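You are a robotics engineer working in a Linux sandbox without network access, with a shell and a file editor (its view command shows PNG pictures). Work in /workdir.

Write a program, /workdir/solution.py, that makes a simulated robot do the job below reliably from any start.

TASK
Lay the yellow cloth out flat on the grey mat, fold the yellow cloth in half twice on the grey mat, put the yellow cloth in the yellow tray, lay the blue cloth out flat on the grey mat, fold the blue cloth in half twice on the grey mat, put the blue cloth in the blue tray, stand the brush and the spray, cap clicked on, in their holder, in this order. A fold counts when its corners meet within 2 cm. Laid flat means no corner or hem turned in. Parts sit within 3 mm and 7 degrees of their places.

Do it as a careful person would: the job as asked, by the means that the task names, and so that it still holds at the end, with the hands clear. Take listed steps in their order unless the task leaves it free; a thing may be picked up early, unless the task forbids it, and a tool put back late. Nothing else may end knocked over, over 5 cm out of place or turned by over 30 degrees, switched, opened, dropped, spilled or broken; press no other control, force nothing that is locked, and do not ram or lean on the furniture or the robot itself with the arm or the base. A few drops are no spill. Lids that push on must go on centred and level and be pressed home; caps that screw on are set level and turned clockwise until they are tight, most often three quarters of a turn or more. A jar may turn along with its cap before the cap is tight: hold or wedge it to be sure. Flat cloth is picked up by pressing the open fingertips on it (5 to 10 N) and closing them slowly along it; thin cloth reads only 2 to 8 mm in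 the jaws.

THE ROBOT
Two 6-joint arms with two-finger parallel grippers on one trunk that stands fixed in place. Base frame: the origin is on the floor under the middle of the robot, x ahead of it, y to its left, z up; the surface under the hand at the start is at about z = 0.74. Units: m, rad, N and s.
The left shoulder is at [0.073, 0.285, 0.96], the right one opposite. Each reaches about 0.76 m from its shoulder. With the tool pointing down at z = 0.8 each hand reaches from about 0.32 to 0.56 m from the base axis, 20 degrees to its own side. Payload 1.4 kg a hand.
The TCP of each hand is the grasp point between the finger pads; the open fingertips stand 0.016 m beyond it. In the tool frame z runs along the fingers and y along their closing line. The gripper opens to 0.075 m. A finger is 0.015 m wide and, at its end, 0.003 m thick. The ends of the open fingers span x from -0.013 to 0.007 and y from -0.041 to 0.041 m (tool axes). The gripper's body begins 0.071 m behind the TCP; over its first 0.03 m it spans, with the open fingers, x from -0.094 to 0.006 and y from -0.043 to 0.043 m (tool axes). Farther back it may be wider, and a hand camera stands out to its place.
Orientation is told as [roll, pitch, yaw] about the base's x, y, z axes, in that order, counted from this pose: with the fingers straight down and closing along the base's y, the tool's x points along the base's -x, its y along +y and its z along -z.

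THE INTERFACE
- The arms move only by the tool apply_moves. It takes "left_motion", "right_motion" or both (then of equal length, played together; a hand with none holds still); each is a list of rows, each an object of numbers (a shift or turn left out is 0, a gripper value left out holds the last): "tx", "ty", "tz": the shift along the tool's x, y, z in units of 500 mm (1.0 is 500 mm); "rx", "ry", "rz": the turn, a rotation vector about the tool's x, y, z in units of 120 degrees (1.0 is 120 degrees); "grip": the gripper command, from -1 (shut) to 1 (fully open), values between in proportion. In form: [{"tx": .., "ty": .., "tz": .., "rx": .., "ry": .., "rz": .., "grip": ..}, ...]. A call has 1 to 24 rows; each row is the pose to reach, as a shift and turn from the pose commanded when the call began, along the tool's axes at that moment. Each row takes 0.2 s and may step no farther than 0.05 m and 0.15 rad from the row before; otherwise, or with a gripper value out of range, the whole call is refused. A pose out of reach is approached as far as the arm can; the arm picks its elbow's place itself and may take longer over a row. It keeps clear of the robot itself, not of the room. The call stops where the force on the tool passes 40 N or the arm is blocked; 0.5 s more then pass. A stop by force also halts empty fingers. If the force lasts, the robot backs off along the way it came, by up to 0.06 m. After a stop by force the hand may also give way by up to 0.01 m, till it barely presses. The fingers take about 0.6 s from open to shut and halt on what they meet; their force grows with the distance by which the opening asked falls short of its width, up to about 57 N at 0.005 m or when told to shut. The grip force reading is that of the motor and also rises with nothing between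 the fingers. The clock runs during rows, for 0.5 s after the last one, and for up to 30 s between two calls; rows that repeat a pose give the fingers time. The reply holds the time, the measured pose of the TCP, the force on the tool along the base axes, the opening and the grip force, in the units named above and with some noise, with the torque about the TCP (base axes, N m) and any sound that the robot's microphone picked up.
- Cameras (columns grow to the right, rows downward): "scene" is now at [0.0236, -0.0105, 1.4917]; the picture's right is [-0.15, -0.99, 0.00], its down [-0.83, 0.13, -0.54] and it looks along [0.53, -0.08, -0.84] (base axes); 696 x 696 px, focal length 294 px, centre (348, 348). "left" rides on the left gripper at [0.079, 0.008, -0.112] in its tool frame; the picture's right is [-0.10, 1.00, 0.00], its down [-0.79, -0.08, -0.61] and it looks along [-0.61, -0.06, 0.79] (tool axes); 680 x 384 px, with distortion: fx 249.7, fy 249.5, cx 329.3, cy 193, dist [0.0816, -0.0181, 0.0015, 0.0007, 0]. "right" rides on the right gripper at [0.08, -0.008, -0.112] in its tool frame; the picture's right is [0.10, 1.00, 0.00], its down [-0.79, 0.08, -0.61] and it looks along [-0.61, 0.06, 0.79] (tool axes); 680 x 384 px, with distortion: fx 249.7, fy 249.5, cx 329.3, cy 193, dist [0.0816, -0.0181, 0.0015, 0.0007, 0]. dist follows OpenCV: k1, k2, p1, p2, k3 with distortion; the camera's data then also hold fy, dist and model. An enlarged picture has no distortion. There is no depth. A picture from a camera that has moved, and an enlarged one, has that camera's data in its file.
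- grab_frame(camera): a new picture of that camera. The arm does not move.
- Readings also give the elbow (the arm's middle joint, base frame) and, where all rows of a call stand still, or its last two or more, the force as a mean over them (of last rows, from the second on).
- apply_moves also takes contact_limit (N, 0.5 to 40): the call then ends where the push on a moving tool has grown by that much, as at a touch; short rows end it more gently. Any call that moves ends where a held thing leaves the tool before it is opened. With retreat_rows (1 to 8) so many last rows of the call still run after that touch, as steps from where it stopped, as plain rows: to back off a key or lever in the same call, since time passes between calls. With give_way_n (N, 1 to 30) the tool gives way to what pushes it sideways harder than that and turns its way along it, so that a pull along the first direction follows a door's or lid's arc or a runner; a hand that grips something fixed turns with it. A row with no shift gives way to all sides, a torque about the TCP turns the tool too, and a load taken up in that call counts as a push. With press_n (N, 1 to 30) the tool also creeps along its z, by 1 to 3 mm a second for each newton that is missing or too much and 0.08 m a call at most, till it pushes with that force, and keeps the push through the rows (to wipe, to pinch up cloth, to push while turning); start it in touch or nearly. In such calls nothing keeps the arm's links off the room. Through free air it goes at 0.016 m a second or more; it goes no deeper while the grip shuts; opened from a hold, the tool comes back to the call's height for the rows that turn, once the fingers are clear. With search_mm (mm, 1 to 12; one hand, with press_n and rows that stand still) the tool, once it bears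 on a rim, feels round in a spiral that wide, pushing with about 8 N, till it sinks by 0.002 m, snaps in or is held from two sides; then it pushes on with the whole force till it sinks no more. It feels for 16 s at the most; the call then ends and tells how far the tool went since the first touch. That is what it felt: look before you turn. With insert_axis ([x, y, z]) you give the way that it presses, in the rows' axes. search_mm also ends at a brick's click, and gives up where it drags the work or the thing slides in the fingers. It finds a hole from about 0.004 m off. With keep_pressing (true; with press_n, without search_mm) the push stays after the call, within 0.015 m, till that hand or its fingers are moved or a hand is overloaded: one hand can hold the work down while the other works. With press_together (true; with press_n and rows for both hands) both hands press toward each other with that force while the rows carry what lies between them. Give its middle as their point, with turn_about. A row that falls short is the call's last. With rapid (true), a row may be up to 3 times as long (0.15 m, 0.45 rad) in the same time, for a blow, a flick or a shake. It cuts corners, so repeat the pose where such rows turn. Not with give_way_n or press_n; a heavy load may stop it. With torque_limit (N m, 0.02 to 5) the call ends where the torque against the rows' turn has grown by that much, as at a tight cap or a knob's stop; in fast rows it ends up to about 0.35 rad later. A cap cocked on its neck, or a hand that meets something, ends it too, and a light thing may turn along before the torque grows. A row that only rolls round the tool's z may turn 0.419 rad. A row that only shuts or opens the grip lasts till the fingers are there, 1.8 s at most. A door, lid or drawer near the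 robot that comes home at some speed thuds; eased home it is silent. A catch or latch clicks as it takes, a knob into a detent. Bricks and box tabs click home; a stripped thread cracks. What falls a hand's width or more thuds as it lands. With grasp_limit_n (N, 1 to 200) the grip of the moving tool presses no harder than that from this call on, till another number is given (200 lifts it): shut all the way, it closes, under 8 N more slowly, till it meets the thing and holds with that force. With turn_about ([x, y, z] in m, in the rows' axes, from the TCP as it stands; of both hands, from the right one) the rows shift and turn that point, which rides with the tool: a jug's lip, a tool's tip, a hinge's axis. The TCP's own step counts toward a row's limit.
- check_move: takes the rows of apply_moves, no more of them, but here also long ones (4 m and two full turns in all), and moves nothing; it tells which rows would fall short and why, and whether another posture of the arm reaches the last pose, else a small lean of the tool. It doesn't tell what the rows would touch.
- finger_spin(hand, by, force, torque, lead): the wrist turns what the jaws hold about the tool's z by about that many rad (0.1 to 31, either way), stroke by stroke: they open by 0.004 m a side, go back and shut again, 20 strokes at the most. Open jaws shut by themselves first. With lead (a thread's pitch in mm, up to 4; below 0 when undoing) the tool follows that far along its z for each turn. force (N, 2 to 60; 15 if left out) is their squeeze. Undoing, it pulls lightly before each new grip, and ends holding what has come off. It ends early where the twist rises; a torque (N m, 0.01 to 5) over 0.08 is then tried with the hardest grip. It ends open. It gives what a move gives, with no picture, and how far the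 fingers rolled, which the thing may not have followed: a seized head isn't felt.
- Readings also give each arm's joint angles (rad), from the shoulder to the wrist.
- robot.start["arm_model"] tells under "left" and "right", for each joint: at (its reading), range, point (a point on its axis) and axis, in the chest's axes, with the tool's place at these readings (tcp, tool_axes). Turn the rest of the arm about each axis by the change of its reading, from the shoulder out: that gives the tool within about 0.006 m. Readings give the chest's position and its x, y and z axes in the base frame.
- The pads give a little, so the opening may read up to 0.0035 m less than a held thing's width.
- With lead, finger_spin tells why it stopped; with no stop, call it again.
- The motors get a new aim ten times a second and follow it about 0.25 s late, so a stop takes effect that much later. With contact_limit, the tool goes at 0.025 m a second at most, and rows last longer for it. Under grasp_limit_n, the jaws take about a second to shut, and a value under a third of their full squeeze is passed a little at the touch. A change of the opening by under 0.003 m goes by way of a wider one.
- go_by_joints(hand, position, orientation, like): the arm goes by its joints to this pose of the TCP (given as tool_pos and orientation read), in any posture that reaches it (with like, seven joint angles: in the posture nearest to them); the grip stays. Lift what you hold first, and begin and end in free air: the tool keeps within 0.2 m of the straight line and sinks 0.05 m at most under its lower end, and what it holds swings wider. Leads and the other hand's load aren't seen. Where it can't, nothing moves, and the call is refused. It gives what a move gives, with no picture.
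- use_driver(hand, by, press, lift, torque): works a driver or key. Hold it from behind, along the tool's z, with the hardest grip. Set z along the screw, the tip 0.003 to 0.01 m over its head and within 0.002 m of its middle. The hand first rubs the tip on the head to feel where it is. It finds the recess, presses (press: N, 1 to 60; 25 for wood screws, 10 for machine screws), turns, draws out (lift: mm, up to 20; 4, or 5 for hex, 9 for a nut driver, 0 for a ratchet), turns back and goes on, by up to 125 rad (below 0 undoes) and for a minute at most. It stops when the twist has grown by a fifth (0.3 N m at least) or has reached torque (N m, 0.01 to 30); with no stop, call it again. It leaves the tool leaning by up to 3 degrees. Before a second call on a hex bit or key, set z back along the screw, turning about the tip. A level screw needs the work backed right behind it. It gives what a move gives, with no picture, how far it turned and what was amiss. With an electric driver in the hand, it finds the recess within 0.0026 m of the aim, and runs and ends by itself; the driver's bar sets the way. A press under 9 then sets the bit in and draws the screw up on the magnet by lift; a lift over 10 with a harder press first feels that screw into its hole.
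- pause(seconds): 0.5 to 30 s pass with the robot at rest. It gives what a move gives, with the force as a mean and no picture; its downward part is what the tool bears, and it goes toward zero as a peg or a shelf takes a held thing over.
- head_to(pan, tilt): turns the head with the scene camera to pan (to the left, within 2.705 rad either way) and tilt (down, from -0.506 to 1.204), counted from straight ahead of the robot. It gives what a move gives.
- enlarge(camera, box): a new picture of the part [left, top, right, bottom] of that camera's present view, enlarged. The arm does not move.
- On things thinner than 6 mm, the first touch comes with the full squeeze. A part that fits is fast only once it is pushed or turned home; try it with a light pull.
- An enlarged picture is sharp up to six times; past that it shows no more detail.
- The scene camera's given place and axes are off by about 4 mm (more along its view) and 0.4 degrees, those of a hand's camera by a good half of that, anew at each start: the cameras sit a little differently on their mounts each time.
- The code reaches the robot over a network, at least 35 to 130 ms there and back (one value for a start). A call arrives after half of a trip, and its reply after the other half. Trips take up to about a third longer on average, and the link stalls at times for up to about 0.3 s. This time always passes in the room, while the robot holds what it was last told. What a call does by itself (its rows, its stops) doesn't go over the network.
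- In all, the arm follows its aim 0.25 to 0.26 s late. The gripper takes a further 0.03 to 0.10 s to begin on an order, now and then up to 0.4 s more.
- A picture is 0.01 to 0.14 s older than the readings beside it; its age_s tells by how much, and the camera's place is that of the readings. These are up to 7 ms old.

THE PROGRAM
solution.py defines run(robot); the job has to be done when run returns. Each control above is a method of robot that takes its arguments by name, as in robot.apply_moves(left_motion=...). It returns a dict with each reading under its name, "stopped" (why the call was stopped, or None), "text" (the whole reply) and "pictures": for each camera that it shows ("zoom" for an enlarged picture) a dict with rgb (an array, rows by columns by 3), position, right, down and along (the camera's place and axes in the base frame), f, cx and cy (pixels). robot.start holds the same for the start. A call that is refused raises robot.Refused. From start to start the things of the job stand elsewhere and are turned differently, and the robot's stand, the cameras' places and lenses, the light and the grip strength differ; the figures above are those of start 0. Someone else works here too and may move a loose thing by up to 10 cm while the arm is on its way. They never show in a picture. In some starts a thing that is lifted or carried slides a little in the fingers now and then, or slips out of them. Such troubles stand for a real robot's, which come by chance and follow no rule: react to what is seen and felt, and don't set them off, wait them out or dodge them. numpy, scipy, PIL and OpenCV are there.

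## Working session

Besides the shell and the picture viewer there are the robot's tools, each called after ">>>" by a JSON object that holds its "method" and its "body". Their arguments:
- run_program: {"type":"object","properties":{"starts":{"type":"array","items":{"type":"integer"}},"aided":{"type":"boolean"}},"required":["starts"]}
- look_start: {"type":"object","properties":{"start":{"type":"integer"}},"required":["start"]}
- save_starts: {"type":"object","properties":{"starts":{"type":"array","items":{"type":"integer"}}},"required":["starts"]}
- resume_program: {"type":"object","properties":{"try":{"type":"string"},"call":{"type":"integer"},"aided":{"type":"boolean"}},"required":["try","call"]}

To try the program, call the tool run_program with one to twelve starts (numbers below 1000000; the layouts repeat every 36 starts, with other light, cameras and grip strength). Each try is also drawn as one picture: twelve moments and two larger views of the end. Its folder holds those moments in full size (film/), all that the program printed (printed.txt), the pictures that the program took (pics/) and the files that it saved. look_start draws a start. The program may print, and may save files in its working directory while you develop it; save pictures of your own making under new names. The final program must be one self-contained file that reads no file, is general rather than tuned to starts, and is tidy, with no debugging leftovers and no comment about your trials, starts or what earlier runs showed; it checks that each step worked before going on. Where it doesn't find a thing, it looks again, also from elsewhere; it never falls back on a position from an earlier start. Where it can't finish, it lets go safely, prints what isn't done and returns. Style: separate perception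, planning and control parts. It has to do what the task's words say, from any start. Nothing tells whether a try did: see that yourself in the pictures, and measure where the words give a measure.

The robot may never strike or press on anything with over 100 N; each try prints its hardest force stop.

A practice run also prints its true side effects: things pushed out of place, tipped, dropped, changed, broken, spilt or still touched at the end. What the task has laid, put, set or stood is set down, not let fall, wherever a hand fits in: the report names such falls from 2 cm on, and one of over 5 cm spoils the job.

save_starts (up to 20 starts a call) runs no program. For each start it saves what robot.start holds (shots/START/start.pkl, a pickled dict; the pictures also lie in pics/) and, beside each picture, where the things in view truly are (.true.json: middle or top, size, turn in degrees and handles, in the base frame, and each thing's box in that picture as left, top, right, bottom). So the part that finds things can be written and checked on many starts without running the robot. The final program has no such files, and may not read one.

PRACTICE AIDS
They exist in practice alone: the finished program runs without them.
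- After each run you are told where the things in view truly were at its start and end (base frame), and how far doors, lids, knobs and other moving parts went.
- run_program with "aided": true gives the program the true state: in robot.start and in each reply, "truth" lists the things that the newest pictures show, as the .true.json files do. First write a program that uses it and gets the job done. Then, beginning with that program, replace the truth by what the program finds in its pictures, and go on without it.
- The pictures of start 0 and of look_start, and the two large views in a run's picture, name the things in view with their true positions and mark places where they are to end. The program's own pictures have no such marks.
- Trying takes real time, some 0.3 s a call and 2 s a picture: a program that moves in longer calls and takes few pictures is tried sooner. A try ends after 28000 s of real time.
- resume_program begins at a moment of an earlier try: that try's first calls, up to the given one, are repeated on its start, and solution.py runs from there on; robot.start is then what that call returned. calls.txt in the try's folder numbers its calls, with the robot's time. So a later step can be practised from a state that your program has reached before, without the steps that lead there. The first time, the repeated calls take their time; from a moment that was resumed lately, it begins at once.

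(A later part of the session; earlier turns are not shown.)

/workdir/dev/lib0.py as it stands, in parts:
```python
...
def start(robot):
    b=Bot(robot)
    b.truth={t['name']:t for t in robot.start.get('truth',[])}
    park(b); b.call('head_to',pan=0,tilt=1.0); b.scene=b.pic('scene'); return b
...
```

>>> {"method": "run_program", "body": {"starts": [0,3,8,9,11,14,1,4,21,24,31,34], "aided": true}}

```text
start 0: the program ran to its end; ended at 260 s after 200 calls; force stops 0; side effects: none; picture: runs/018_start0/film.png
truly, at the start (base frame, m): yellow cloth middle [0.34, 0.263, 0.753]; grey mat top [0.433, 0.01, 0.74], turned -90.0 degrees; yellow tray top [0.573, 0.282, 0.744], turned -90.0 degrees; blue cloth middle [0.4, -0.291, 0.752]; blue tray top [0.573, -0.262, 0.744], turned -90.0 degrees; screen spray middle [0.371, -0.538, 0.786], turned -27.0 degrees; dust brush middle [0.495, -0.501, 0.787], turned 123.0 degrees; spray cap middle [0.325, -0.314, 0.754], turned 64.0 degrees; parcel box right front ear middle [0.297, -0.701, 0.741], turned to -0.0 degrees (shut 90.0, open 0.0); parcel box inner wall middle [0.418, -0.648, 0.741], turned to -0.0 degrees (shut 90.0, open 0.0); mended phone middle [0.468, -0.565, 0.748], turned -174.0 degrees; parcel box wall top middle [0.418, -0.675, 0.741], turned to -0.0 degrees (shut 90.0, open 0.0); parcel box front wall middle [0.418, -0.703, 0.741], turned to -0.0 degrees (shut 90.0, open 0.0); parcel box right side middle [0.297, -0.793, 0.741], turned to 0.0 degrees (shut 90.0, open 0.0); parcel box middle [0.418, -0.793, 0.741], turned -180.0 degrees
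truly, at the end (base frame, m): yellow cloth middle [0.439, -0.014, 0.744]; grey mat top [0.433, 0.01, 0.74], turned -90.0 degrees; yellow tray top [0.573, 0.282, 0.744], turned -90.0 degrees; blue cloth middle [0.4, -0.291, 0.752]; blue tray top [0.573, -0.262, 0.744], turned -90.0 degrees; screen spray middle [0.371, -0.538, 0.786], turned -27.0 degrees; dust brush middle [0.495, -0.501, 0.787], turned 123.0 degrees; spray cap middle [0.325, -0.314, 0.754], turned 64.0 degrees
truly, parts that move: parcel box right front ear turns from 90 (shut) to 0 (open) degrees: -0 at the start, -0 to -0 on the way, -0 at the end; parcel box inner wall turns from 90 (shut) to 0 (open) degrees: -0 at the start, -0 to -0 on the way, -0 at the end; parcel box wall top turns from 90 (shut) to 0 (open) degrees: -0 at the start, -0 to -0 on the way, -0 at the end; parcel box front wall turns from 90 (shut) to 0 (open) degrees: -0 at the start, -0 to -0 on the way, -0 at the end; parcel box right side turns from 90 (shut) to 0 (open) degrees: 0 at the start, 0 to 0 on the way, 0 at the end

start 3: the program ran to its end; ended at 170 s after 132 calls; force stops 0; side effects: none; picture: runs/018_start3/film.png
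truly, at the start (base frame, m): yellow cloth middle [0.404, 0.347, 0.754]; grey mat top [0.483, 0.11, 0.74], turned -90.0 degrees; yellow tray top [0.623, 0.382, 0.744], turned -90.0 degrees; blue cloth middle [0.45, -0.191, 0.752]; blue tray top [0.623, -0.162, 0.744], turned -90.0 degrees; screen spray middle [0.376, -0.452, 0.786], turned -82.0 degrees; dust brush middle [0.409, -0.398, 0.787], turned 11.0 degrees; spray cap middle [0.383, -0.248, 0.754], turned -114.0 degrees; parcel box right front ear middle [0.347, -0.601, 0.741], turned to -0.0 degrees (shut 90.0, open 0.0); parcel box inner wall middle [0.468, -0.548, 0.741], turned to -0.0 degrees (shut 90.0, open 0.0); parcel box wall top middle [0.468, -0.575, 0.741], turned to -0.0 degrees (shut 90.0, open 0.0); parcel box right side middle [0.347, -0.693, 0.741], turned to 0.0 degrees (shut 90.0, open 0.0); parcel box front wall middle [0.468, -0.603, 0.741], turned to -0.0 degrees (shut 90.0, open 0.0); mended phone middle [0.518, -0.465, 0.748], turned -174.0 degrees; parcel box middle [0.468, -0.693, 0.741], turned -180.0 degrees; parcel box right back ear middle [0.348, -0.784, 0.741], turned to 0.0 degrees (shut 90.0, open 0.0)
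truly, at the end (base frame, m): yellow cloth middle [0.51, 0.11, 0.743]; grey mat top [0.483, 0.11, 0.74], turned -90.0 degrees; yellow tray top [0.623, 0.382, 0.744], turned -90.0 degrees; blue cloth middle [0.451, -0.191, 0.752]; blue tray top [0.623, -0.162, 0.744], turned -90.0 degrees; screen spray middle [0.376, -0.452, 0.786], turned -82.0 degrees; dust brush middle [0.409, -0.398, 0.787], turned 11.0 degrees; spray cap middle [0.383, -0.248, 0.754], turned -114.0 degrees; blue tray middle [0.623, -0.162, 0.75], turned -90.0 degrees; yellow tray middle [0.623, 0.382, 0.75], turned -90.0 degrees; mended phone middle [0.518, -0.465, 0.748], turned -174.0 degrees
truly, parts that move: parcel box right front ear turns from 90 (shut) to 0 (open) degrees: -0 at the start, -0 to -0 on the way, -0 at the end; parcel box inner wall turns from 90 (shut) to 0 (open) degrees: -0 at the start, -0 to -0 on the way, -0 at the end; parcel box wall top turns from 90 (shut) to 0 (open) degrees: -0 at the start, -0 to -0 on the way, -0 at the end; parcel box right side turns from 90 (shut) to 0 (open) degrees: 0 at the start, 0 to 0 on the way, 0 at the end; parcel box front wall turns from 90 (shut) to 0 (open) degrees: -0 at the start, -0 to -0 on the way, -0 at the end; parcel box right back ear turns from 90 (shut) to 0 (open) degrees: 0 at the start, 0 to 0 on the way, 0 at the end

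start 8: the program ran to its end; ended at 257 s after 220 calls; force stops 0; side effects: cl yellow is still touched; picture: runs/018_start8/film.png
truly, at the start (base frame, m): yellow cloth middle [0.4, 0.392, 0.754]; grey mat top [0.483, 0.06, 0.74], turned -90.0 degrees; yellow tray top [0.623, 0.332, 0.744], turned -90.0 degrees; blue cloth middle [0.393, -0.271, 0.754]; blue tray top [0.623, -0.212, 0.744], turned -90.0 degrees; screen spray middle [0.39, -0.442, 0.786], turned 59.0 degrees; dust brush middle [0.315, -0.332, 0.787], turned 90.0 degrees; spray cap middle [0.297, -0.378, 0.754], turned 39.0 degrees; blue tray middle [0.623, -0.212, 0.75], turned -90.0 degrees; mended phone middle [0.518, -0.515, 0.748], turned -174.0 degrees
truly, at the end (base frame, m): yellow cloth middle [0.463, 0.02, 0.747]; grey mat top [0.483, 0.06, 0.74], turned -90.0 degrees; yellow tray top [0.623, 0.332, 0.744], turned -90.0 degrees; blue cloth middle [0.393, -0.271, 0.754]; screen spray middle [0.39, -0.442, 0.786], turned 59.0 degrees; dust brush middle [0.315, -0.332, 0.787], turned 90.0 degrees; spray cap middle [0.297, -0.378, 0.754], turned 39.0 degrees; yellow tray middle [0.623, 0.332, 0.75], turned -90.0 degrees; blue tray middle [0.623, -0.212, 0.75], turned -90.0 degrees

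start 9: the program ran to its end; ended at 253 s after 214 calls; force stops 1, the hardest at 40 N; side effects: none; picture: runs/018_start9/film.png
truly, at the start (base frame, m): yellow cloth middle [0.396, 0.314, 0.754]; grey mat top [0.483, 0.06, 0.74], turned -90.0 degrees; blue cloth middle [0.45, -0.241, 0.752]; blue tray top [0.623, -0.212, 0.744], turned -90.0 degrees; screen spray middle [0.323, -0.362, 0.786], turned -135.0 degrees; dust brush middle [0.319, -0.449, 0.787], turned -48.0 degrees; spray cap middle [0.448, -0.456, 0.754], turned -175.0 degrees; parcel box right front ear middle [0.347, -0.651, 0.741], turned to -0.0 degrees (shut 90.0, open 0.0); parcel box inner wall middle [0.468, -0.598, 0.741], turned to -0.0 degrees (shut 90.0, open 0.0); parcel box wall top middle [0.468, -0.625, 0.741], turned to -0.0 degrees (shut 90.0, open 0.0); parcel box right side middle [0.347, -0.743, 0.741], turned to 0.0 degrees (shut 90.0, open 0.0); parcel box front wall middle [0.468, -0.653, 0.741], turned to -0.0 degrees (shut 90.0, open 0.0); mended phone middle [0.518, -0.515, 0.748], turned -174.0 degrees; parcel box middle [0.468, -0.743, 0.741], turned -180.0 degrees; parcel box right back ear middle [0.348, -0.834, 0.741], turned to 0.0 degrees (shut 90.0, open 0.0); parcel box left front ear middle [0.589, -0.651, 0.741], turned to -0.0 degrees (shut 90.0, open 0.0)
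truly, at the end (base frame, m): yellow cloth middle [0.456, 0.024, 0.744]; grey mat top [0.483, 0.06, 0.74], turned -90.0 degrees; yellow tray top [0.623, 0.332, 0.744], turned -90.0 degrees; blue cloth middle [0.45, -0.241, 0.752]; blue tray top [0.623, -0.212, 0.744], turned -90.0 degrees; screen spray middle [0.323, -0.362, 0.786], turned -135.0 degrees; dust brush middle [0.319, -0.449, 0.787], turned -48.0 degrees; spray cap middle [0.448, -0.456, 0.754], turned -175.0 degrees
truly, parts that move: parcel box right front ear turns from 90 (shut) to 0 (open) degrees: -0 at the start, -0 to -0 on the way, -0 at the end; parcel box inner wall turns from 90 (shut) to 0 (open) degrees: -0 at the start, -0 to -0 on the way, -0 at the end; parcel box wall top turns from 90 (shut) to 0 (open) degrees: -0 at the start, -0 to -0 on the way, -0 at the end; parcel box right side turns from 90 (shut) to 0 (open) degrees: 0 at the start, 0 to 0 on the way, 0 at the end; parcel box front wall turns from 90 (shut) to 0 (open) degrees: -0 at the start, -0 to -0 on the way, -0 at the end; parcel box right back ear turns from 90 (shut) to 0 (open) degrees: 0 at the start, 0 to 0 on the way, 0 at the end; parcel box left front ear turns from 90 (shut) to 0 (open) degrees: -0 at the start, -0 to -0 on the way, -0 at the end

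start 11: the program ran to its end; ended at 250 s after 209 calls; force stops 0; side effects: none; picture: runs/018_start11/film.png
truly, at the start (base frame, m): yellow cloth middle [0.358, 0.431, 0.753]; grey mat top [0.433, 0.11, 0.74], turned -90.0 degrees; yellow tray top [0.573, 0.382, 0.744], turned -90.0 degrees; blue cloth middle [0.344, -0.177, 0.753]; blue tray top [0.573, -0.162, 0.744], turned -90.0 degrees; screen spray middle [0.352, -0.371, 0.786], turned 140.0 degrees; dust brush middle [0.293, -0.205, 0.787], turned 115.0 degrees; spray cap middle [0.338, -0.309, 0.754], turned -1.0 degrees; parcel box right front ear middle [0.297, -0.601, 0.741], turned to -0.0 degrees (shut 90.0, open 0.0); parcel box inner wall middle [0.418, -0.548, 0.741], turned to -0.0 degrees (shut 90.0, open 0.0); parcel box wall top middle [0.418, -0.575, 0.741], turned to -0.0 degrees (shut 90.0, open 0.0); mended phone middle [0.468, -0.465, 0.748], turned -174.0 degrees; parcel box front wall middle [0.418, -0.603, 0.741], turned to -0.0 degrees (shut 90.0, open 0.0); parcel box right side middle [0.297, -0.693, 0.741], turned to 0.0 degrees (shut 90.0, open 0.0); parcel box middle [0.418, -0.693, 0.741], turned -180.0 degrees; parcel box left front ear middle [0.539, -0.601, 0.741], turned to -0.0 degrees (shut 90.0, open 0.0)
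truly, at the end (base frame, m): yellow cloth middle [0.442, 0.107, 0.744]; grey mat top [0.433, 0.11, 0.74], turned -90.0 degrees; yellow tray top [0.573, 0.382, 0.744], turned -90.0 degrees; blue cloth middle [0.344, -0.177, 0.753]; blue tray top [0.573, -0.162, 0.744], turned -90.0 degrees; screen spray middle [0.352, -0.371, 0.786], turned 140.0 degrees; dust brush middle [0.293, -0.205, 0.787], turned 115.0 degrees; spray cap middle [0.338, -0.309, 0.754], turned -1.0 degrees; mended phone middle [0.468, -0.465, 0.748], turned -174.0 degrees
truly, parts that move: parcel box right front ear turns from 90 (shut) to 0 (open) degrees: -0 at the start, -0 to -0 on the way, -0 at the end; parcel box inner wall turns from 90 (shut) to 0 (open) degrees: -0 at the start, -0 to -0 on the way, -0 at the end; parcel box wall top turns from 90 (shut) to 0 (open) degrees: -0 at the start, -0 to -0 on the way, -0 at the end; parcel box front wall turns from 90 (shut) to 0 (open) degrees: -0 at the start, -0 to -0 on the way, -0 at the end; parcel box right side turns from 90 (shut) to 0 (open) degrees: 0 at the start, 0 to 0 on the way, 0 at the end; parcel box left front ear turns from 90 (shut) to 0 (open) degrees: -0 at the start, -0 to -0 on the way, -0 at the end

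start 14: the program ran to its end; ended at 252 s after 220 calls; force stops 0; side effects: none; picture: runs/018_start14/film.png
truly, at the start (base frame, m): yellow cloth middle [0.393, 0.193, 0.755]; grey mat top [0.483, -0.04, 0.74], turned -90.0 degrees; yellow tray top [0.623, 0.232, 0.744], turned -90.0 degrees; blue cloth middle [0.402, -0.343, 0.759]; blue tray top [0.623, -0.312, 0.744], turned -90.0 degrees; screen spray middle [0.317, -0.538, 0.786], turned 133.0 degrees; dust brush middle [0.368, -0.482, 0.787], turned 178.0 degrees; spray cap middle [0.322, -0.45, 0.754], turned 148.0 degrees; parcel box right front ear middle [0.347, -0.751, 0.741], turned to -0.0 degrees (shut 90.0, open 0.0); parcel box inner wall middle [0.468, -0.698, 0.741], turned to -0.0 degrees (shut 90.0, open 0.0); mended phone middle [0.518, -0.615, 0.748], turned -174.0 degrees; parcel box wall top middle [0.468, -0.725, 0.741], turned to -0.0 degrees (shut 90.0, open 0.0); parcel box right side middle [0.347, -0.843, 0.741], turned to 0.0 degrees (shut 90.0, open 0.0); parcel box front wall middle [0.468, -0.753, 0.741], turned to -0.0 degrees (shut 90.0, open 0.0)
truly, at the end (base frame, m): yellow cloth middle [0.493, 0.004, 0.745]; grey mat top [0.483, -0.04, 0.74], turned -90.0 degrees; yellow tray top [0.623, 0.232, 0.744], turned -90.0 degrees; blue cloth middle [0.402, -0.343, 0.759]; blue tray top [0.623, -0.312, 0.744], turned -90.0 degrees; screen spray middle [0.317, -0.538, 0.786], turned 133.0 degrees; dust brush middle [0.368, -0.482, 0.787], turned 178.0 degrees; spray cap middle [0.322, -0.45, 0.754], turned 148.0 degrees
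truly, parts that move: parcel box right front ear turns from 90 (shut) to 0 (open) degrees: -0 at the start, -0 to -0 on the way, -0 at the end; parcel box inner wall turns from 90 (shut) to 0 (open) degrees: -0 at the start, -0 to -0 on the way, -0 at the end; parcel box wall top turns from 90 (shut) to 0 (open) degrees: -0 at the start, -0 to -0 on the way, -0 at the end; parcel box right side turns from 90 (shut) to 0 (open) degrees: 0 at the start, 0 to 0 on the way, 0 at the end; parcel box front wall turns from 90 (shut) to 0 (open) degrees: -0 at the start, -0 to -0 on the way, -0 at the end

start 1: the program ran to its end; ended at 251 s after 205 calls; force stops 0; side effects: none; picture: runs/018_start1/film.png
truly, at the start (base frame, m): yellow cloth middle [0.356, 0.372, 0.754]; grey mat top [0.433, 0.11, 0.74], turned -90.0 degrees; yellow tray top [0.573, 0.382, 0.744], turned -90.0 degrees; blue cloth middle [0.362, -0.206, 0.753]; blue tray top [0.573, -0.162, 0.744], turned -90.0 degrees; screen spray middle [0.288, -0.233, 0.786], turned -154.0 degrees; dust brush middle [0.314, -0.306, 0.787], turned 88.0 degrees; spray cap middle [0.364, -0.388, 0.754], turned 134.0 degrees; blue tray middle [0.573, -0.162, 0.75], turned -90.0 degrees; yellow tray middle [0.573, 0.382, 0.75], turned -90.0 degrees
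truly, at the end (base frame, m): yellow cloth middle [0.356, 0.372, 0.754]; grey mat top [0.433, 0.11, 0.74], turned -90.0 degrees; yellow tray top [0.573, 0.382, 0.744], turned -90.0 degrees; blue cloth middle [0.445, 0.098, 0.743]; blue tray top [0.573, -0.162, 0.744], turned -90.0 degrees; screen spray middle [0.288, -0.233, 0.786], turned -154.0 degrees; dust brush middle [0.314, -0.306, 0.787], turned 88.0 degrees; spray cap middle [0.364, -0.388, 0.754], turned 134.0 degrees; mended phone middle [0.468, -0.465, 0.748], turned -174.0 degrees
truly, parts that move: parcel box inner wall turns from 90 (shut) to 0 (open) degrees: -0 at the start, -0 to -0 on the way, -0 at the end; parcel box wall top turns from 90 (shut) to 0 (open) degrees: -0 at the start, -0 to -0 on the way, -0 at the end; parcel box front wall turns from 90 (shut) to 0 (open) degrees: -0 at the start, -0 to -0 on the way, -0 at the end; parcel box right front ear turns from 90 (shut) to 0 (open) degrees: -0 at the start, -0 to -0 on the way, -0 at the end

start 4: the program ran to its end; ended at 255 s after 222 calls; force stops 0; side effects: none; picture: runs/018_start4/film.png
truly, at the start (base frame, m): yellow cloth middle [0.454, 0.262, 0.754]; grey mat top [0.533, -0.04, 0.74], turned -90.0 degrees; yellow tray top [0.673, 0.232, 0.744], turned -90.0 degrees; blue cloth middle [0.45, -0.328, 0.751]; blue tray top [0.673, -0.312, 0.744], turned -90.0 degrees; screen spray middle [0.432, -0.619, 0.786], turned -109.0 degrees; dust brush middle [0.378, -0.438, 0.787], turned 124.0 degrees; spray cap middle [0.496, -0.549, 0.754], turned 158.0 degrees; parcel box right front ear middle [0.397, -0.751, 0.741], turned to -0.0 degrees (shut 90.0, open 0.0)
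truly, at the end (base frame, m): yellow cloth middle [0.454, 0.262, 0.754]; grey mat top [0.533, -0.04, 0.74], turned -90.0 degrees; yellow tray top [0.673, 0.232, 0.744], turned -90.0 degrees; blue cloth middle [0.523, -0.015, 0.742]; blue tray top [0.673, -0.312, 0.744], turned -90.0 degrees; screen spray middle [0.432, -0.619, 0.786], turned -109.0 degrees; dust brush middle [0.378, -0.438, 0.787], turned 124.0 degrees; spray cap middle [0.496, -0.549, 0.754], turned 158.0 degrees
truly, parts that move: parcel box right front ear turns from 90 (shut) to 0 (open) degrees: -0 at the start, -0 to -0 on the way, -0 at the end; parcel box inner wall turns from 90 (shut) to 0 (open) degrees: -0 at the start, -0 to -0 on the way, -0 at the end; parcel box wall top turns from 90 (shut) to 0 (open) degrees: -0 at the start, -0 to -0 on the way, -0 at the end

start 21: the program ran to its end; ended at 258 s after 219 calls; force stops 1, the hardest at 40 N; side effects: none; picture: runs/018_start21/film.png
truly, at the start (base frame, m): yellow cloth middle [0.362, 0.428, 0.755]; grey mat top [0.433, 0.11, 0.74], turned -90.0 degrees; yellow tray top [0.573, 0.382, 0.744], turned -90.0 degrees; blue cloth middle [0.334, -0.16, 0.753]; blue tray top [0.573, -0.162, 0.744], turned -90.0 degrees; screen spray middle [0.304, -0.408, 0.786], turned 77.0 degrees; dust brush middle [0.32, -0.254, 0.787], turned -80.0 degrees; spray cap middle [0.268, -0.342, 0.754], turned 71.0 degrees; blue tray middle [0.573, -0.162, 0.75], turned -90.0 degrees; mended phone middle [0.468, -0.465, 0.748], turned -174.0 degrees; parcel box inner wall middle [0.418, -0.548, 0.741], turned to -0.0 degrees (shut 90.0, open 0.0); parcel box wall top middle [0.418, -0.575, 0.741], turned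 to -0.0 degrees (shut 90.0, open 0.0); yellow tray middle [0.573, 0.382, 0.75], turned -90.0 degrees
truly, at the end (base frame, m): yellow cloth middle [0.362, 0.428, 0.755]; grey mat top [0.433, 0.11, 0.74], turned -90.0 degrees; yellow tray top [0.573, 0.382, 0.744], turned -90.0 degrees; blue cloth middle [0.421, 0.155, 0.752]; blue tray top [0.573, -0.162, 0.744], turned -90.0 degrees; screen spray middle [0.304, -0.408, 0.786], turned 77.0 degrees; dust brush middle [0.32, -0.254, 0.787], turned -80.0 degrees; spray cap middle [0.268, -0.342, 0.754], turned 71.0 degrees; mended phone middle [0.468, -0.465, 0.748], turned -174.0 degrees
truly, parts that move: parcel box inner wall turns from 90 (shut) to 0 (open) degrees: -0 at the start, -0 to -0 on the way, -0 at the end; parcel box wall top turns from 90 (shut) to 0 (open) degrees: -0 at the start, -0 to -0 on the way, -0 at the end

start 24: the program ran to its end; ended at 257 s after 207 calls; force stops 1, the hardest at 40 N; side effects: none; picture: runs/018_start24/film.png
truly, at the start (base frame, m): yellow cloth middle [0.45, 0.224, 0.755]; grey mat top [0.533, 0.01, 0.74], turned -90.0 degrees; yellow tray top [0.673, 0.282, 0.744], turned -90.0 degrees; blue cloth middle [0.45, -0.288, 0.755]; blue tray top [0.673, -0.262, 0.744], turned -90.0 degrees; screen spray middle [0.379, -0.437, 0.786], turned -156.0 degrees; dust brush middle [0.366, -0.503, 0.787], turned -14.0 degrees; spray cap middle [0.494, -0.502, 0.754], turned -59.0 degrees; parcel box right front ear middle [0.397, -0.701, 0.741], turned to -0.0 degrees (shut 90.0, open 0.0); parcel box inner wall middle [0.518, -0.648, 0.741], turned to -0.0 degrees (shut 90.0, open 0.0); parcel box right side middle [0.397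, -0.793, 0.741], turned to 0.0 degrees (shut 90.0, open 0.0); parcel box wall top middle [0.518, -0.675, 0.741], turned to -0.0 degrees (shut 90.0, open 0.0); mended phone middle [0.568, -0.565, 0.748], turned -174.0 degrees
truly, at the end (base frame, m): yellow cloth middle [0.45, 0.227, 0.755]; grey mat top [0.533, 0.01, 0.74], turned -90.0 degrees; yellow tray top [0.673, 0.282, 0.744], turned -90.0 degrees; blue cloth middle [0.514, 0.008, 0.743]; blue tray top [0.673, -0.262, 0.744], turned -90.0 degrees; screen spray middle [0.379, -0.437, 0.786], turned -156.0 degrees; dust brush middle [0.366, -0.503, 0.787], turned -14.0 degrees; spray cap middle [0.494, -0.502, 0.754], turned -59.0 degrees
truly, parts that move: parcel box right front ear turns from 90 (shut) to 0 (open) degrees: -0 at the start, -0 to -0 on the way, -0 at the end; parcel box inner wall turns from 90 (shut) to 0 (open) degrees: -0 at the start, -0 to -0 on the way, -0 at the end; parcel box right side turns from 90 (shut) to 0 (open) degrees: 0 at the start, 0 to 0 on the way, 0 at the end; parcel box wall top turns from 90 (shut) to 0 (open) degrees: -0 at the start, -0 to -0 on the way, -0 at the end; parcel box front wall turns from 90 (shut) to 0 (open) degrees: -0 at the start, -0 to -0 on the way, -0 at the end

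start 31: the program ran to its end; ended at 271 s after 227 calls; force stops 1, the hardest at 40 N; side effects: none; picture: runs/018_start31/film.png
truly, at the start (base frame, m): yellow cloth middle [0.403, 0.427, 0.752]; grey mat top [0.483, 0.16, 0.74], turned -90.0 degrees; yellow tray top [0.623, 0.432, 0.744], turned -90.0 degrees; blue cloth middle [0.409, -0.154, 0.756]; blue tray top [0.623, -0.112, 0.744], turned -90.0 degrees; screen spray middle [0.39, -0.304, 0.786], turned 123.0 degrees; dust brush middle [0.332, -0.339, 0.787], turned -149.0 degrees; spray cap middle [0.379, -0.418, 0.754], turned -40.0 degrees; blue tray middle [0.623, -0.112, 0.75], turned -90.0 degrees; mended phone middle [0.518, -0.415, 0.748], turned -174.0 degrees
truly, at the end (base frame, m): yellow cloth middle [0.403, 0.427, 0.752]; grey mat top [0.483, 0.16, 0.74], turned -90.0 degrees; yellow tray top [0.623, 0.432, 0.744], turned -90.0 degrees; blue cloth middle [0.473, 0.131, 0.744]; blue tray top [0.623, -0.112, 0.744], turned -90.0 degrees; screen spray middle [0.39, -0.304, 0.786], turned 123.0 degrees; dust brush middle [0.332, -0.339, 0.787], turned -149.0 degrees; spray cap middle [0.379, -0.418, 0.754], turned -40.0 degrees; mended phone middle [0.518, -0.415, 0.748], turned -174.0 degrees
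truly, parts that move: parcel box inner wall turns from 90 (shut) to 0 (open) degrees: -0 at the start, -0 to -0 on the way, -0 at the end; parcel box wall top turns from 90 (shut) to 0 (open) degrees: -0 at the start, -0 to -0 on the way, -0 at the end

start 34: the program ran to its end; ended at 250 s after 205 calls; force stops 0; side effects: cl blue tray was pushed out of place; picture: runs/018_start34/film.png
truly, at the start (base frame, m): yellow cloth middle [0.411, 0.396, 0.755]; grey mat top [0.483, 0.06, 0.74], turned -90.0 degrees; yellow tray top [0.623, 0.332, 0.744], turned -90.0 degrees; blue cloth middle [0.45, -0.241, 0.752]; blue tray top [0.623, -0.212, 0.744], turned -90.0 degrees; screen spray middle [0.328, -0.252, 0.786], turned -96.0 degrees; dust brush middle [0.427, -0.382, 0.787], turned -99.0 degrees; spray cap middle [0.378, -0.341, 0.754], turned -165.0 degrees; blue tray middle [0.623, -0.212, 0.75], turned -90.0 degrees; yellow tray middle [0.623, 0.332, 0.75], turned -90.0 degrees
truly, at the end (base frame, m): yellow cloth middle [0.411, 0.396, 0.755]; grey mat top [0.483, 0.06, 0.74], turned -90.0 degrees; yellow tray top [0.623, 0.332, 0.744], turned -90.0 degrees; blue cloth middle [0.451, 0.034, 0.743]; blue tray top [0.661, -0.136, 0.744], turned -132.0 degrees; screen spray middle [0.328, -0.252, 0.786], turned -96.0 degrees; dust brush middle [0.427, -0.382, 0.787], turned -99.0 degrees; spray cap middle [0.378, -0.341, 0.754], turned -165.0 degrees
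truly, parts that move: parcel box inner wall turns from 90 (shut) to 0 (open) degrees: -0 at the start, -0 to -0 on the way, -0 at the end; parcel box wall top turns from 90 (shut) to 0 (open) degrees: -0 at the start, -0 to -0 on the way, -0 at the end
```

```bash
cd /workdir; for s in 0 3 8 9 11 14 1 4 21 24 31 34; do echo "== $s"; grep -E "^RES|^no plan|Error|Failed|Refused|^dragged|   ! .*(force|reach|meet|body)" runs/018_start$s/log.txt | cut -c1-130 | sed 's/^RES [a-z]* //; s/shake/s/; s/before//; s/after/->/'; done
```

```text
== 0
dragged area 588 len [253. 242. 233. 247.] cgap [16.  5.  3.  2.] hgap [2. 3. 6. 3.] [([0.584, 0.088], 0.91), ([0.372, 0.174], 0.9
F s 1 way 1 area 588 588  [3, 5, 2, 16] -> [2, 14, 3, 19] hem 9 w [2.3, 2.2]
F s 0 way -1 area 588 610  [3, 19, 2, 14] -> [12, 10, 6, 9] hem 7 w [1.7, 1.8]
C s 1 way 1 area 610 632  [6, 9, 12, 10] -> [1, 6, 8, 9] hem 3 w [2.3, 2.2]
C s 1 way 1 area 632 538  [1, 6, 8, 9] -> [5, 4, 8, 9] hem 7 w [2.2, 1.9]
B s 1 way 1 area 538 474  [5, 4, 8, 9] -> [18, 16, 8, 14] hem 11 w [2.4, 1.8]
== 3
   ! 53 apply_moves left hand out of reach, approached as far as the arm can row 7 (row 7: the arm is stretched; short by 0.004 m 
dragged area 599 len [262. 239. 230. 257.] cgap [ 4. 18. 11.  6.] hgap [7. 7. 9. 2.] [([0.644, 0.199], 0.87), ([0.44, 0.269], 0.84
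E s 0 way -1 area 599 543  [6, 4, 11, 18] -> [6, 1, 1, 13] hem 7 w [2.3, 1.9]
D s 1 way 1 area 543 404  [1, 13, 6, 1] -> [7, 21, 33, 31] hem 24 w [0.0, 2.7]
B s 1 way 1 area 404 495  [7, 21, 33, 31] -> [4, 22, 29, 8] hem 20 w [2.8, 2.9]
    if via is None or s.m.travel(ways(via + [ends]), openings={h: p.opening for h, p in P.items()}): raise Failed('approach')
<run_path>.Failed: approach
== 8
dragged area 138 len [ 31. 193.  94. 235.] cgap [ 2.  0.  2. 14.] hgap [ 1. 32. 13.  0.] [([0.347, 0.287], 0.48), ([0.483, 0.303],
dragged area 512 len [282. 272. 144. 257.] cgap [10. 43.  0. 18.] hgap [22. 22. 11.  3.] [([0.582, 0.18], 0.17), ([0.331, 0.04], 0
dragged area 553 len [225. 225. 254. 253.] cgap [20. 24. 22.  4.] hgap [12. 15.  4.  5.] [([0.529, 0.152], 0.94)] [#95 t=111.0 rea
F s 0 way 1 area 553 616  [4, 22, 20, 24] -> [2, 12, 19, 11] hem 7 w [0.2, 1.9]
D s 0 way 1 area 616 583  [2, 12, 19, 11] -> [6, 25, 17, 11] hem 16 w [1.6, 2.0]
F s 0 way 1 area 583 323  [6, 25, 17, 11] -> [97, 6, 9, 77] hem 68 w [0.1, 1.7]
   ! 173 apply_moves left hand out of reach, approached as far as the arm can row 5 (row 5: the arm is stretched; short by 0.004 m
E s 1 way -1 area 323 469  [9, 77, 97, 6] -> [6, 18, 6, 1] hem 12 w [2.0, 1.4]
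   ! 214 apply_moves left hand out of reach, approached as far as the arm can row 9 (row 9: the arm would meet the other arm; shor
   ! 217 apply_moves left hand out of reach, approached as far as the arm can row 1 (row 1: the arm would meet the other arm; shor
   ! 218 apply_moves left hand out of reach, approached as far as the arm can row 1 (row 1: the arm would meet the other arm; shor
   ! 219 apply_moves left hand out of reach, approached as far as the arm can row 2 (row 2: the arm would meet the other arm; shor
Refused: row 1 steps farther than a row can; nothing moved
== 9
dragged area 592 len [264. 235. 231. 255.] cgap [ 5. 18.  9. 18.] hgap [10.  7.  8.  3.] [([0.631, 0.149], 0.86), ([0.317, 0.032],
   ! 68 apply_moves stopped in row 2 (right hand): the force on the tool passed its limit at 40 N (the readings are from -> the
F s 1 way -1 area 592 233  [18, 5, 9, 18] -> [21, 21, 21, 21] hem 31 w [1.9, 0.2]
   ! 93 apply_moves left hand out of reach, approached as far as the arm can row 3 (row 3: the arm is stretched; short by 0.024 m 
D s 1 way -1 area 233 262  [50, 21, 21, 50] -> [11, 4, 12, 1] hem 22 w [1.4, 4.0]
   ! 126 apply_moves left hand out of reach, approached as far as the arm can row 3 (row 3: the arm is stretched; short by 0.022 m
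   ! 133 apply_moves right hand out of reach, approached as far as the arm can row 3 (row 3: the arm would meet the other arm; sho
F s 1 way -1 area 262 329  [11, 4, 12, 1] -> [13, 1, 6, 13] hem 15 w [1.6, 1.9]
C s 0 way -1 area 329 473  [6, 13, 13, 1] -> [22, 4, 5, 4] hem 20 w [2.0, 2.3]
C s 0 way 1 area 473 424  [5, 4, 22, 4] -> [1, 32, 9, 7] hem 22 w [1.8, 1.2]
   ! 199 apply_moves left hand out of reach, approached as far as the arm can row 3 (row 3: the arm is stretched; short by 0.007 m
B s 1 way -1 area 424 503  [9, 7, 1, 32] -> [22, 0, 13, 18] hem 11 w [1.9, 2.0]
== 11
dragged area 608 len [257. 246. 240. 251.] cgap [ 1. 21.  1. 16.] hgap [8. 6. 3. 2.] [([0.603, 0.214], 0.88), ([0.292, 0.047], 0.9
   ! 68 apply_moves right hand out of reach, approached as far as the arm can row 3 (row 3: the arm is stretched; short by 0.035 m
F s 1 way -1 area 608 620  [16, 1, 1, 21] -> [18, 5, 1, 14] hem 8 w [2.1, 1.6]
C s 0 way -1 area 620 483  [18, 5, 1, 14] -> [21, 1, 0, 13] hem 22 w [1.8, 1.8]
C s 0 way -1 area 483 377  [21, 1, 0, 13] -> [3, 13, 2, 11] hem 10 w [1.9, 1.9]
F s 1 way 1 area 377 612  [2, 11, 3, 13] -> [16, 6, 17, 7] hem 12 w [2.3, 1.8]
C s 0 way 1 area 612 623  [16, 6, 17, 7] -> [6, 2, 15, 6] hem 2 w [1.7, 2.0]
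D s 1 way 1 area 623 469  [6, 2, 15, 6] -> [4, 6, 15, 7] hem 5 w [2.1, 2.3]
== 14
dragged area 609 len [256. 236. 248. 253.] cgap [ 3. 23.  1.  5.] hgap [11.  4.  2.  2.] [([0.43, 0.154], 0.86), ([0.263, -0.032],
   ! 74 apply_moves left hand out of reach, approached as far as the arm can row 3 (row 3: the arm is stretched; short by 0.022 m 
F s 1 way -1 area 609 613  [5, 3, 1, 23] -> [10, 7, 1, 11] hem 5 w [1.7, 1.8]
   ! 99 apply_moves left hand out of reach, approached as far as the arm can row 3 (row 3: the arm is stretched; short by 0.005 m 
D s 1 way -1 area 613 591  [1, 10, 11, 7] -> [2, 7, 10, 6] hem 9 w [1.6, 1.8]
   ! 124 apply_moves left hand out of reach, approached as far as the arm can row 3 (row 3: the arm is stretched; short by 0.03 m 
F s 1 way -1 area 591 353  [2, 7, 10, 6] -> [124, 7, 23, 37] hem 87 w [0.0, 1.6]
C s 0 way -1 area 353 393  [7, 37, 124, 23] -> [9, 105, 4, 20] hem 81 w [1.8, 1.7]
C s 0 way 1 area 393 457  [9, 4, 105, 20] -> [6, 4, 6, 17] hem 8 w [1.6, 1.5]
B s 1 way 1 area 457 411  [6, 4, 6, 17] -> [11, 3, 10, 19] hem 17 w [2.4, 2.2]
== 1
dragged area 577 len [243. 215. 253. 264.] cgap [ 0.  5. 22. 15.] hgap [ 2.  6. 16.  2.] [([0.394, 0.201], 0.6), ([0.198, 0.047], 
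C s 1 way 1 area 577 520  [15, 22, 0, 5] -> [5, 6, 1, 5] hem 4 w [1.6, 1.7]
   ! 92 apply_moves left hand out of reach, approached as far as the arm can row 3 (row 3: the arm can't take that pose from this 
C s 1 way -1 area 520 586  [1, 5, 5, 6] -> [2, 5, 4, 3] hem 2 w [1.7, 1.6]
B s 1 way 1 area 586 611  [4, 3, 2, 5] -> [29, 13, 5, 13] hem 17 w [2.1, 2.0]
   ! 166 apply_moves left hand out of reach, approached as far as the arm can row 3 (row 3: the arm can't take that pose from this
F s 1 way -1 area 611 593  [5, 13, 29, 13] -> [18, 15, 27, 9] hem 14 w [1.9, 1.8]
D s 1 way 1 area 593 495  [27, 9, 18, 15] -> [18, 2, 7, 13] hem 7 w [2.0, 2.0]
== 4
dragged area 598 len [244. 228. 258. 261.] cgap [ 1.  9. 28. 13.] hgap [ 2. 17. 20.  4.] [([0.551, 0.121], 0.39), ([0.342, -0.015]
   ! 68 apply_moves left hand out of reach, approached as far as the arm can row 3 (row 3: the arm is stretched; short by 0.027 m 
D s 1 way -1 area 598 520  [13, 1, 28, 9] -> [3, 4, 4, 5] hem 7 w [2.0, 1.8]
F s 0 way -1 area 520 460  [3, 4, 4, 5] -> [11, 7, 21, 8] hem 30 w [1.8, 1.9]
   ! 125 apply_moves left hand out of reach, approached as far as the arm can row 3 (row 3: the arm is stretched; short by 0.016 m
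D s 1 way -1 area 460 482  [11, 7, 21, 8] -> [3, 12, 4, 6] hem 13 w [2.4, 1.8]
F s 0 way 1 area 482 588  [4, 6, 3, 12] -> [13, 3, 25, 14] hem 20 w [2.3, 2.0]
   ! 182 apply_moves left hand out of reach, approached as far as the arm can row 3 (row 3: the arm is stretched; short by 0.013 m
C s 1 way -1 area 588 494  [25, 14, 13, 3] -> [8, 2, 8, 0] hem 8 w [1.7, 2.1]
B s 1 way 1 area 494 603  [8, 0, 8, 2] -> [7, 6, 35, 9] hem 24 w [1.7, 1.9]
== 21
dragged area 242 len [150. 134. 213. 158.] cgap [ 8.  8. 21. 20.] hgap [ 4. 13. 15. 15.] [([0.44, 0.196], 0.08), ([0.307, 0.141], 
   ! 74 apply_moves right hand out of reach, approached as far as the arm can row 3 (row 3: the arm is stretched; short by 0.009 m
B s 1 way -1 area 242 194  [20, 8, 21, 8] -> [9, 29, 31, 8] hem 46 w [1.8, 2.1]
F s 0 way 1 area 194 506  [31, 29, 29, 31] -> [25, 7, 15, 16] hem 16 w [1.6, 2.5]
E s 1 way -1 area 506 554  [15, 16, 25, 7] -> [14, 3, 10, 11] hem 14 w [1.9, 1.8]
   ! 148 apply_moves right hand out of reach, approached as far as the arm can row 3 (row 3: the arm is stretched; short by 0.02 m
B s 1 way -1 area 554 596  [14, 3, 10, 11] -> [15, 2, 9, 23] hem 12 w [1.9, 1.4]
E s 0 way -1 area 596 564  [15, 2, 9, 23] -> [18, 8, 8, 20] hem 16 w [2.4, 2.4]
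   ! 204 apply_moves stopped in row 2 (right hand): the force on the tool passed its limit at 40 N (the readings are from -> th
F s 1 way -1 area 564 270  [18, 8, 8, 20] -> [7, 11, 9, 43] hem 19 w [2.4, 0.0]
== 24
dragged area 426 len [195. 216. 235. 187.] cgap [11. 10. 15. 20.] hgap [ 4.  1.  6. 15.] [([0.482, 0.161], 0.05), ([0.375, 0.083],
C s 0 way -1 area 426 580  [11, 10, 20, 15] -> [6, 1, 24, 1] hem 14 w [2.1, 2.1]
   ! 91 apply_moves right hand out of reach, approached as far as the arm can row 3 (row 3: the arm is stretched; short by 0.01 m 
   ! 99 apply_moves stopped in row 2 (right hand): the force on the tool passed its limit at 40 N (the readings are from -> the
D s 1 way -1 area 580 514  [6, 1, 24, 1] -> [13, 12, 18, 4] hem 13 w [2.3, 1.8]
E s 0 way -1 area 514 530  [13, 12, 18, 4] -> [7, 1, 19, 1] hem 29 w [2.2, 1.8]
F s 0 way 1 area 530 592  [19, 1, 7, 1] -> [18, 1, 19, 7] hem 15 w [2.0, 1.3]
D s 0 way -1 area 592 568  [19, 7, 18, 1] -> [32, 8, 9, 5] hem 23 w [2.1, 1.9]
B s 0 way 1 area 568 590  [9, 5, 32, 8] -> [14, 9, 20, 10] hem 15 w [1.6, 1.8]
== 31
dragged area 332 len [257. 128. 209. 193.] cgap [28. 18. 10. 12.] hgap [17. 13. 18. 17.] [([0.303, 0.249], 0.8), ([0.49, 0.013], 0
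B s 0 way -1 area 332 418  [28, 18, 12, 10] -> [45, 9, 8, 6] hem 22 w [2.0, 2.6]
   ! 95 apply_moves stopped in row 2 (left hand): the force on the tool passed its limit at 40 N (the readings are from -> the 
C s 1 way 1 area 418 540  [8, 6, 45, 9] -> [2, 10, 7, 18] hem 7 w [1.6, 2.2]
dragged area 519 len [259. 209. 225. 226.] cgap [ 9. 15. 11. 10.] hgap [ 6.  6. 24.  2.] [([0.341, 0.172], 0.83), ([0.634, 0.056],
D s 1 way -1 area 519 595  [10, 9, 11, 15] -> [23, 4, 4, 8] hem 21 w [6.9, 1.8]
   ! 155 apply_moves right hand out of reach, approached as far as the arm can row 3 (row 3: the arm is stretched; short by 0.018 
C s 1 way -1 area 595 504  [23, 4, 4, 8] -> [5, 1, 7, 5] hem 14 w [1.6, 1.9]
   ! 180 apply_moves right hand out of reach, approached as far as the arm can row 3 (row 3: the arm is stretched; short by 0.02 m
D s 1 way -1 area 504 468  [5, 1, 7, 5] -> [1, 7, 7, 4] hem 4 w [2.3, 1.9]
F s 0 way 1 area 468 505  [7, 4, 1, 7] -> [4, 5, 12, 6] hem 10 w [1.9, 1.8]
== 34
dragged area 584 len [316. 136. 447. 190.] cgap [26.  0.  0. 15.] hgap [47.  0. 53. 21.] [([0.712, -0.067], 0.07), ([0.419, 0.226]
E s 1 way -1 area 584 702  [26, 0, 15, 0] -> [58, 21, 218, 26] hem 156 w [2.1, 2.3]
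D s 1 way -1 area 702 596  [58, 21, 218, 26] -> [3, 3, 3, 3] hem 46 w [2.0, 1.9]
   ! 114 apply_moves right hand out of reach, approached as far as the arm can row 3 (row 3: the arm is stretched; short by 0.018 
B s 1 way -1 area 596 432  [1, 3, 3, 1] -> [4, 0, 11, 7] hem 10 w [2.1, 1.7]
B s 0 way 1 area 432 571  [11, 7, 4, 0] -> [1, 11, 5, 8] hem 10 w [1.9, 1.8]
E s 1 way 1 area 571 625  [1, 11, 5, 8] -> [5, 1, 15, 6] hem 14 w [1.6, 1.8]
E s 0 way 1 area 625 592  [5, 1, 15, 6] -> [7, 1, 17, 5] hem 17 w [2.2, 1.8]
```

```bash
cd /workdir; cat > dev/seq.py <<'E'
"""seq.py out run starts pattern width maxcols: one row per start."""
import sys,glob,re
from PIL import Image,ImageDraw
out,run,starts,pat,w,mc=sys.argv[1:7]; w=int(w); mc=int(mc); rows=[]
for s in starts.split(','):
    fs=[f for f in sorted(glob.glob(f'/workdir/runs/{run}_start{s}/d*.jpg')) if re.search(pat,f.split('/')[-1])]
    rows+=[(s,fs[k:k+mc]) for k in range(0,len(fs),mc)]
W=Image.new('RGB',(w*max(len(f) for _,f in rows),w*len(rows)))
for r,(s,fs) in enumerate(rows):
    for c,f in enumerate(fs):
        i=Image.open(f).convert('RGB'); k=w/max(i.size); i=i.resize((int(i.size[0]*k),int(i.size[1]*k)),Image.LANCZOS); ImageDraw.Draw(i).text((2,1),s+' '+f.split('/')[-1][1:-4],fill=(255,80,255)); W.paste(i,(c*w,r*w))
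W.save(out)
E
python3 dev/seq.py /tmp/m.png 018 1,4,21,24,31,34 'plan|heap|dragged' 200 10
```

```text
(no output)
```

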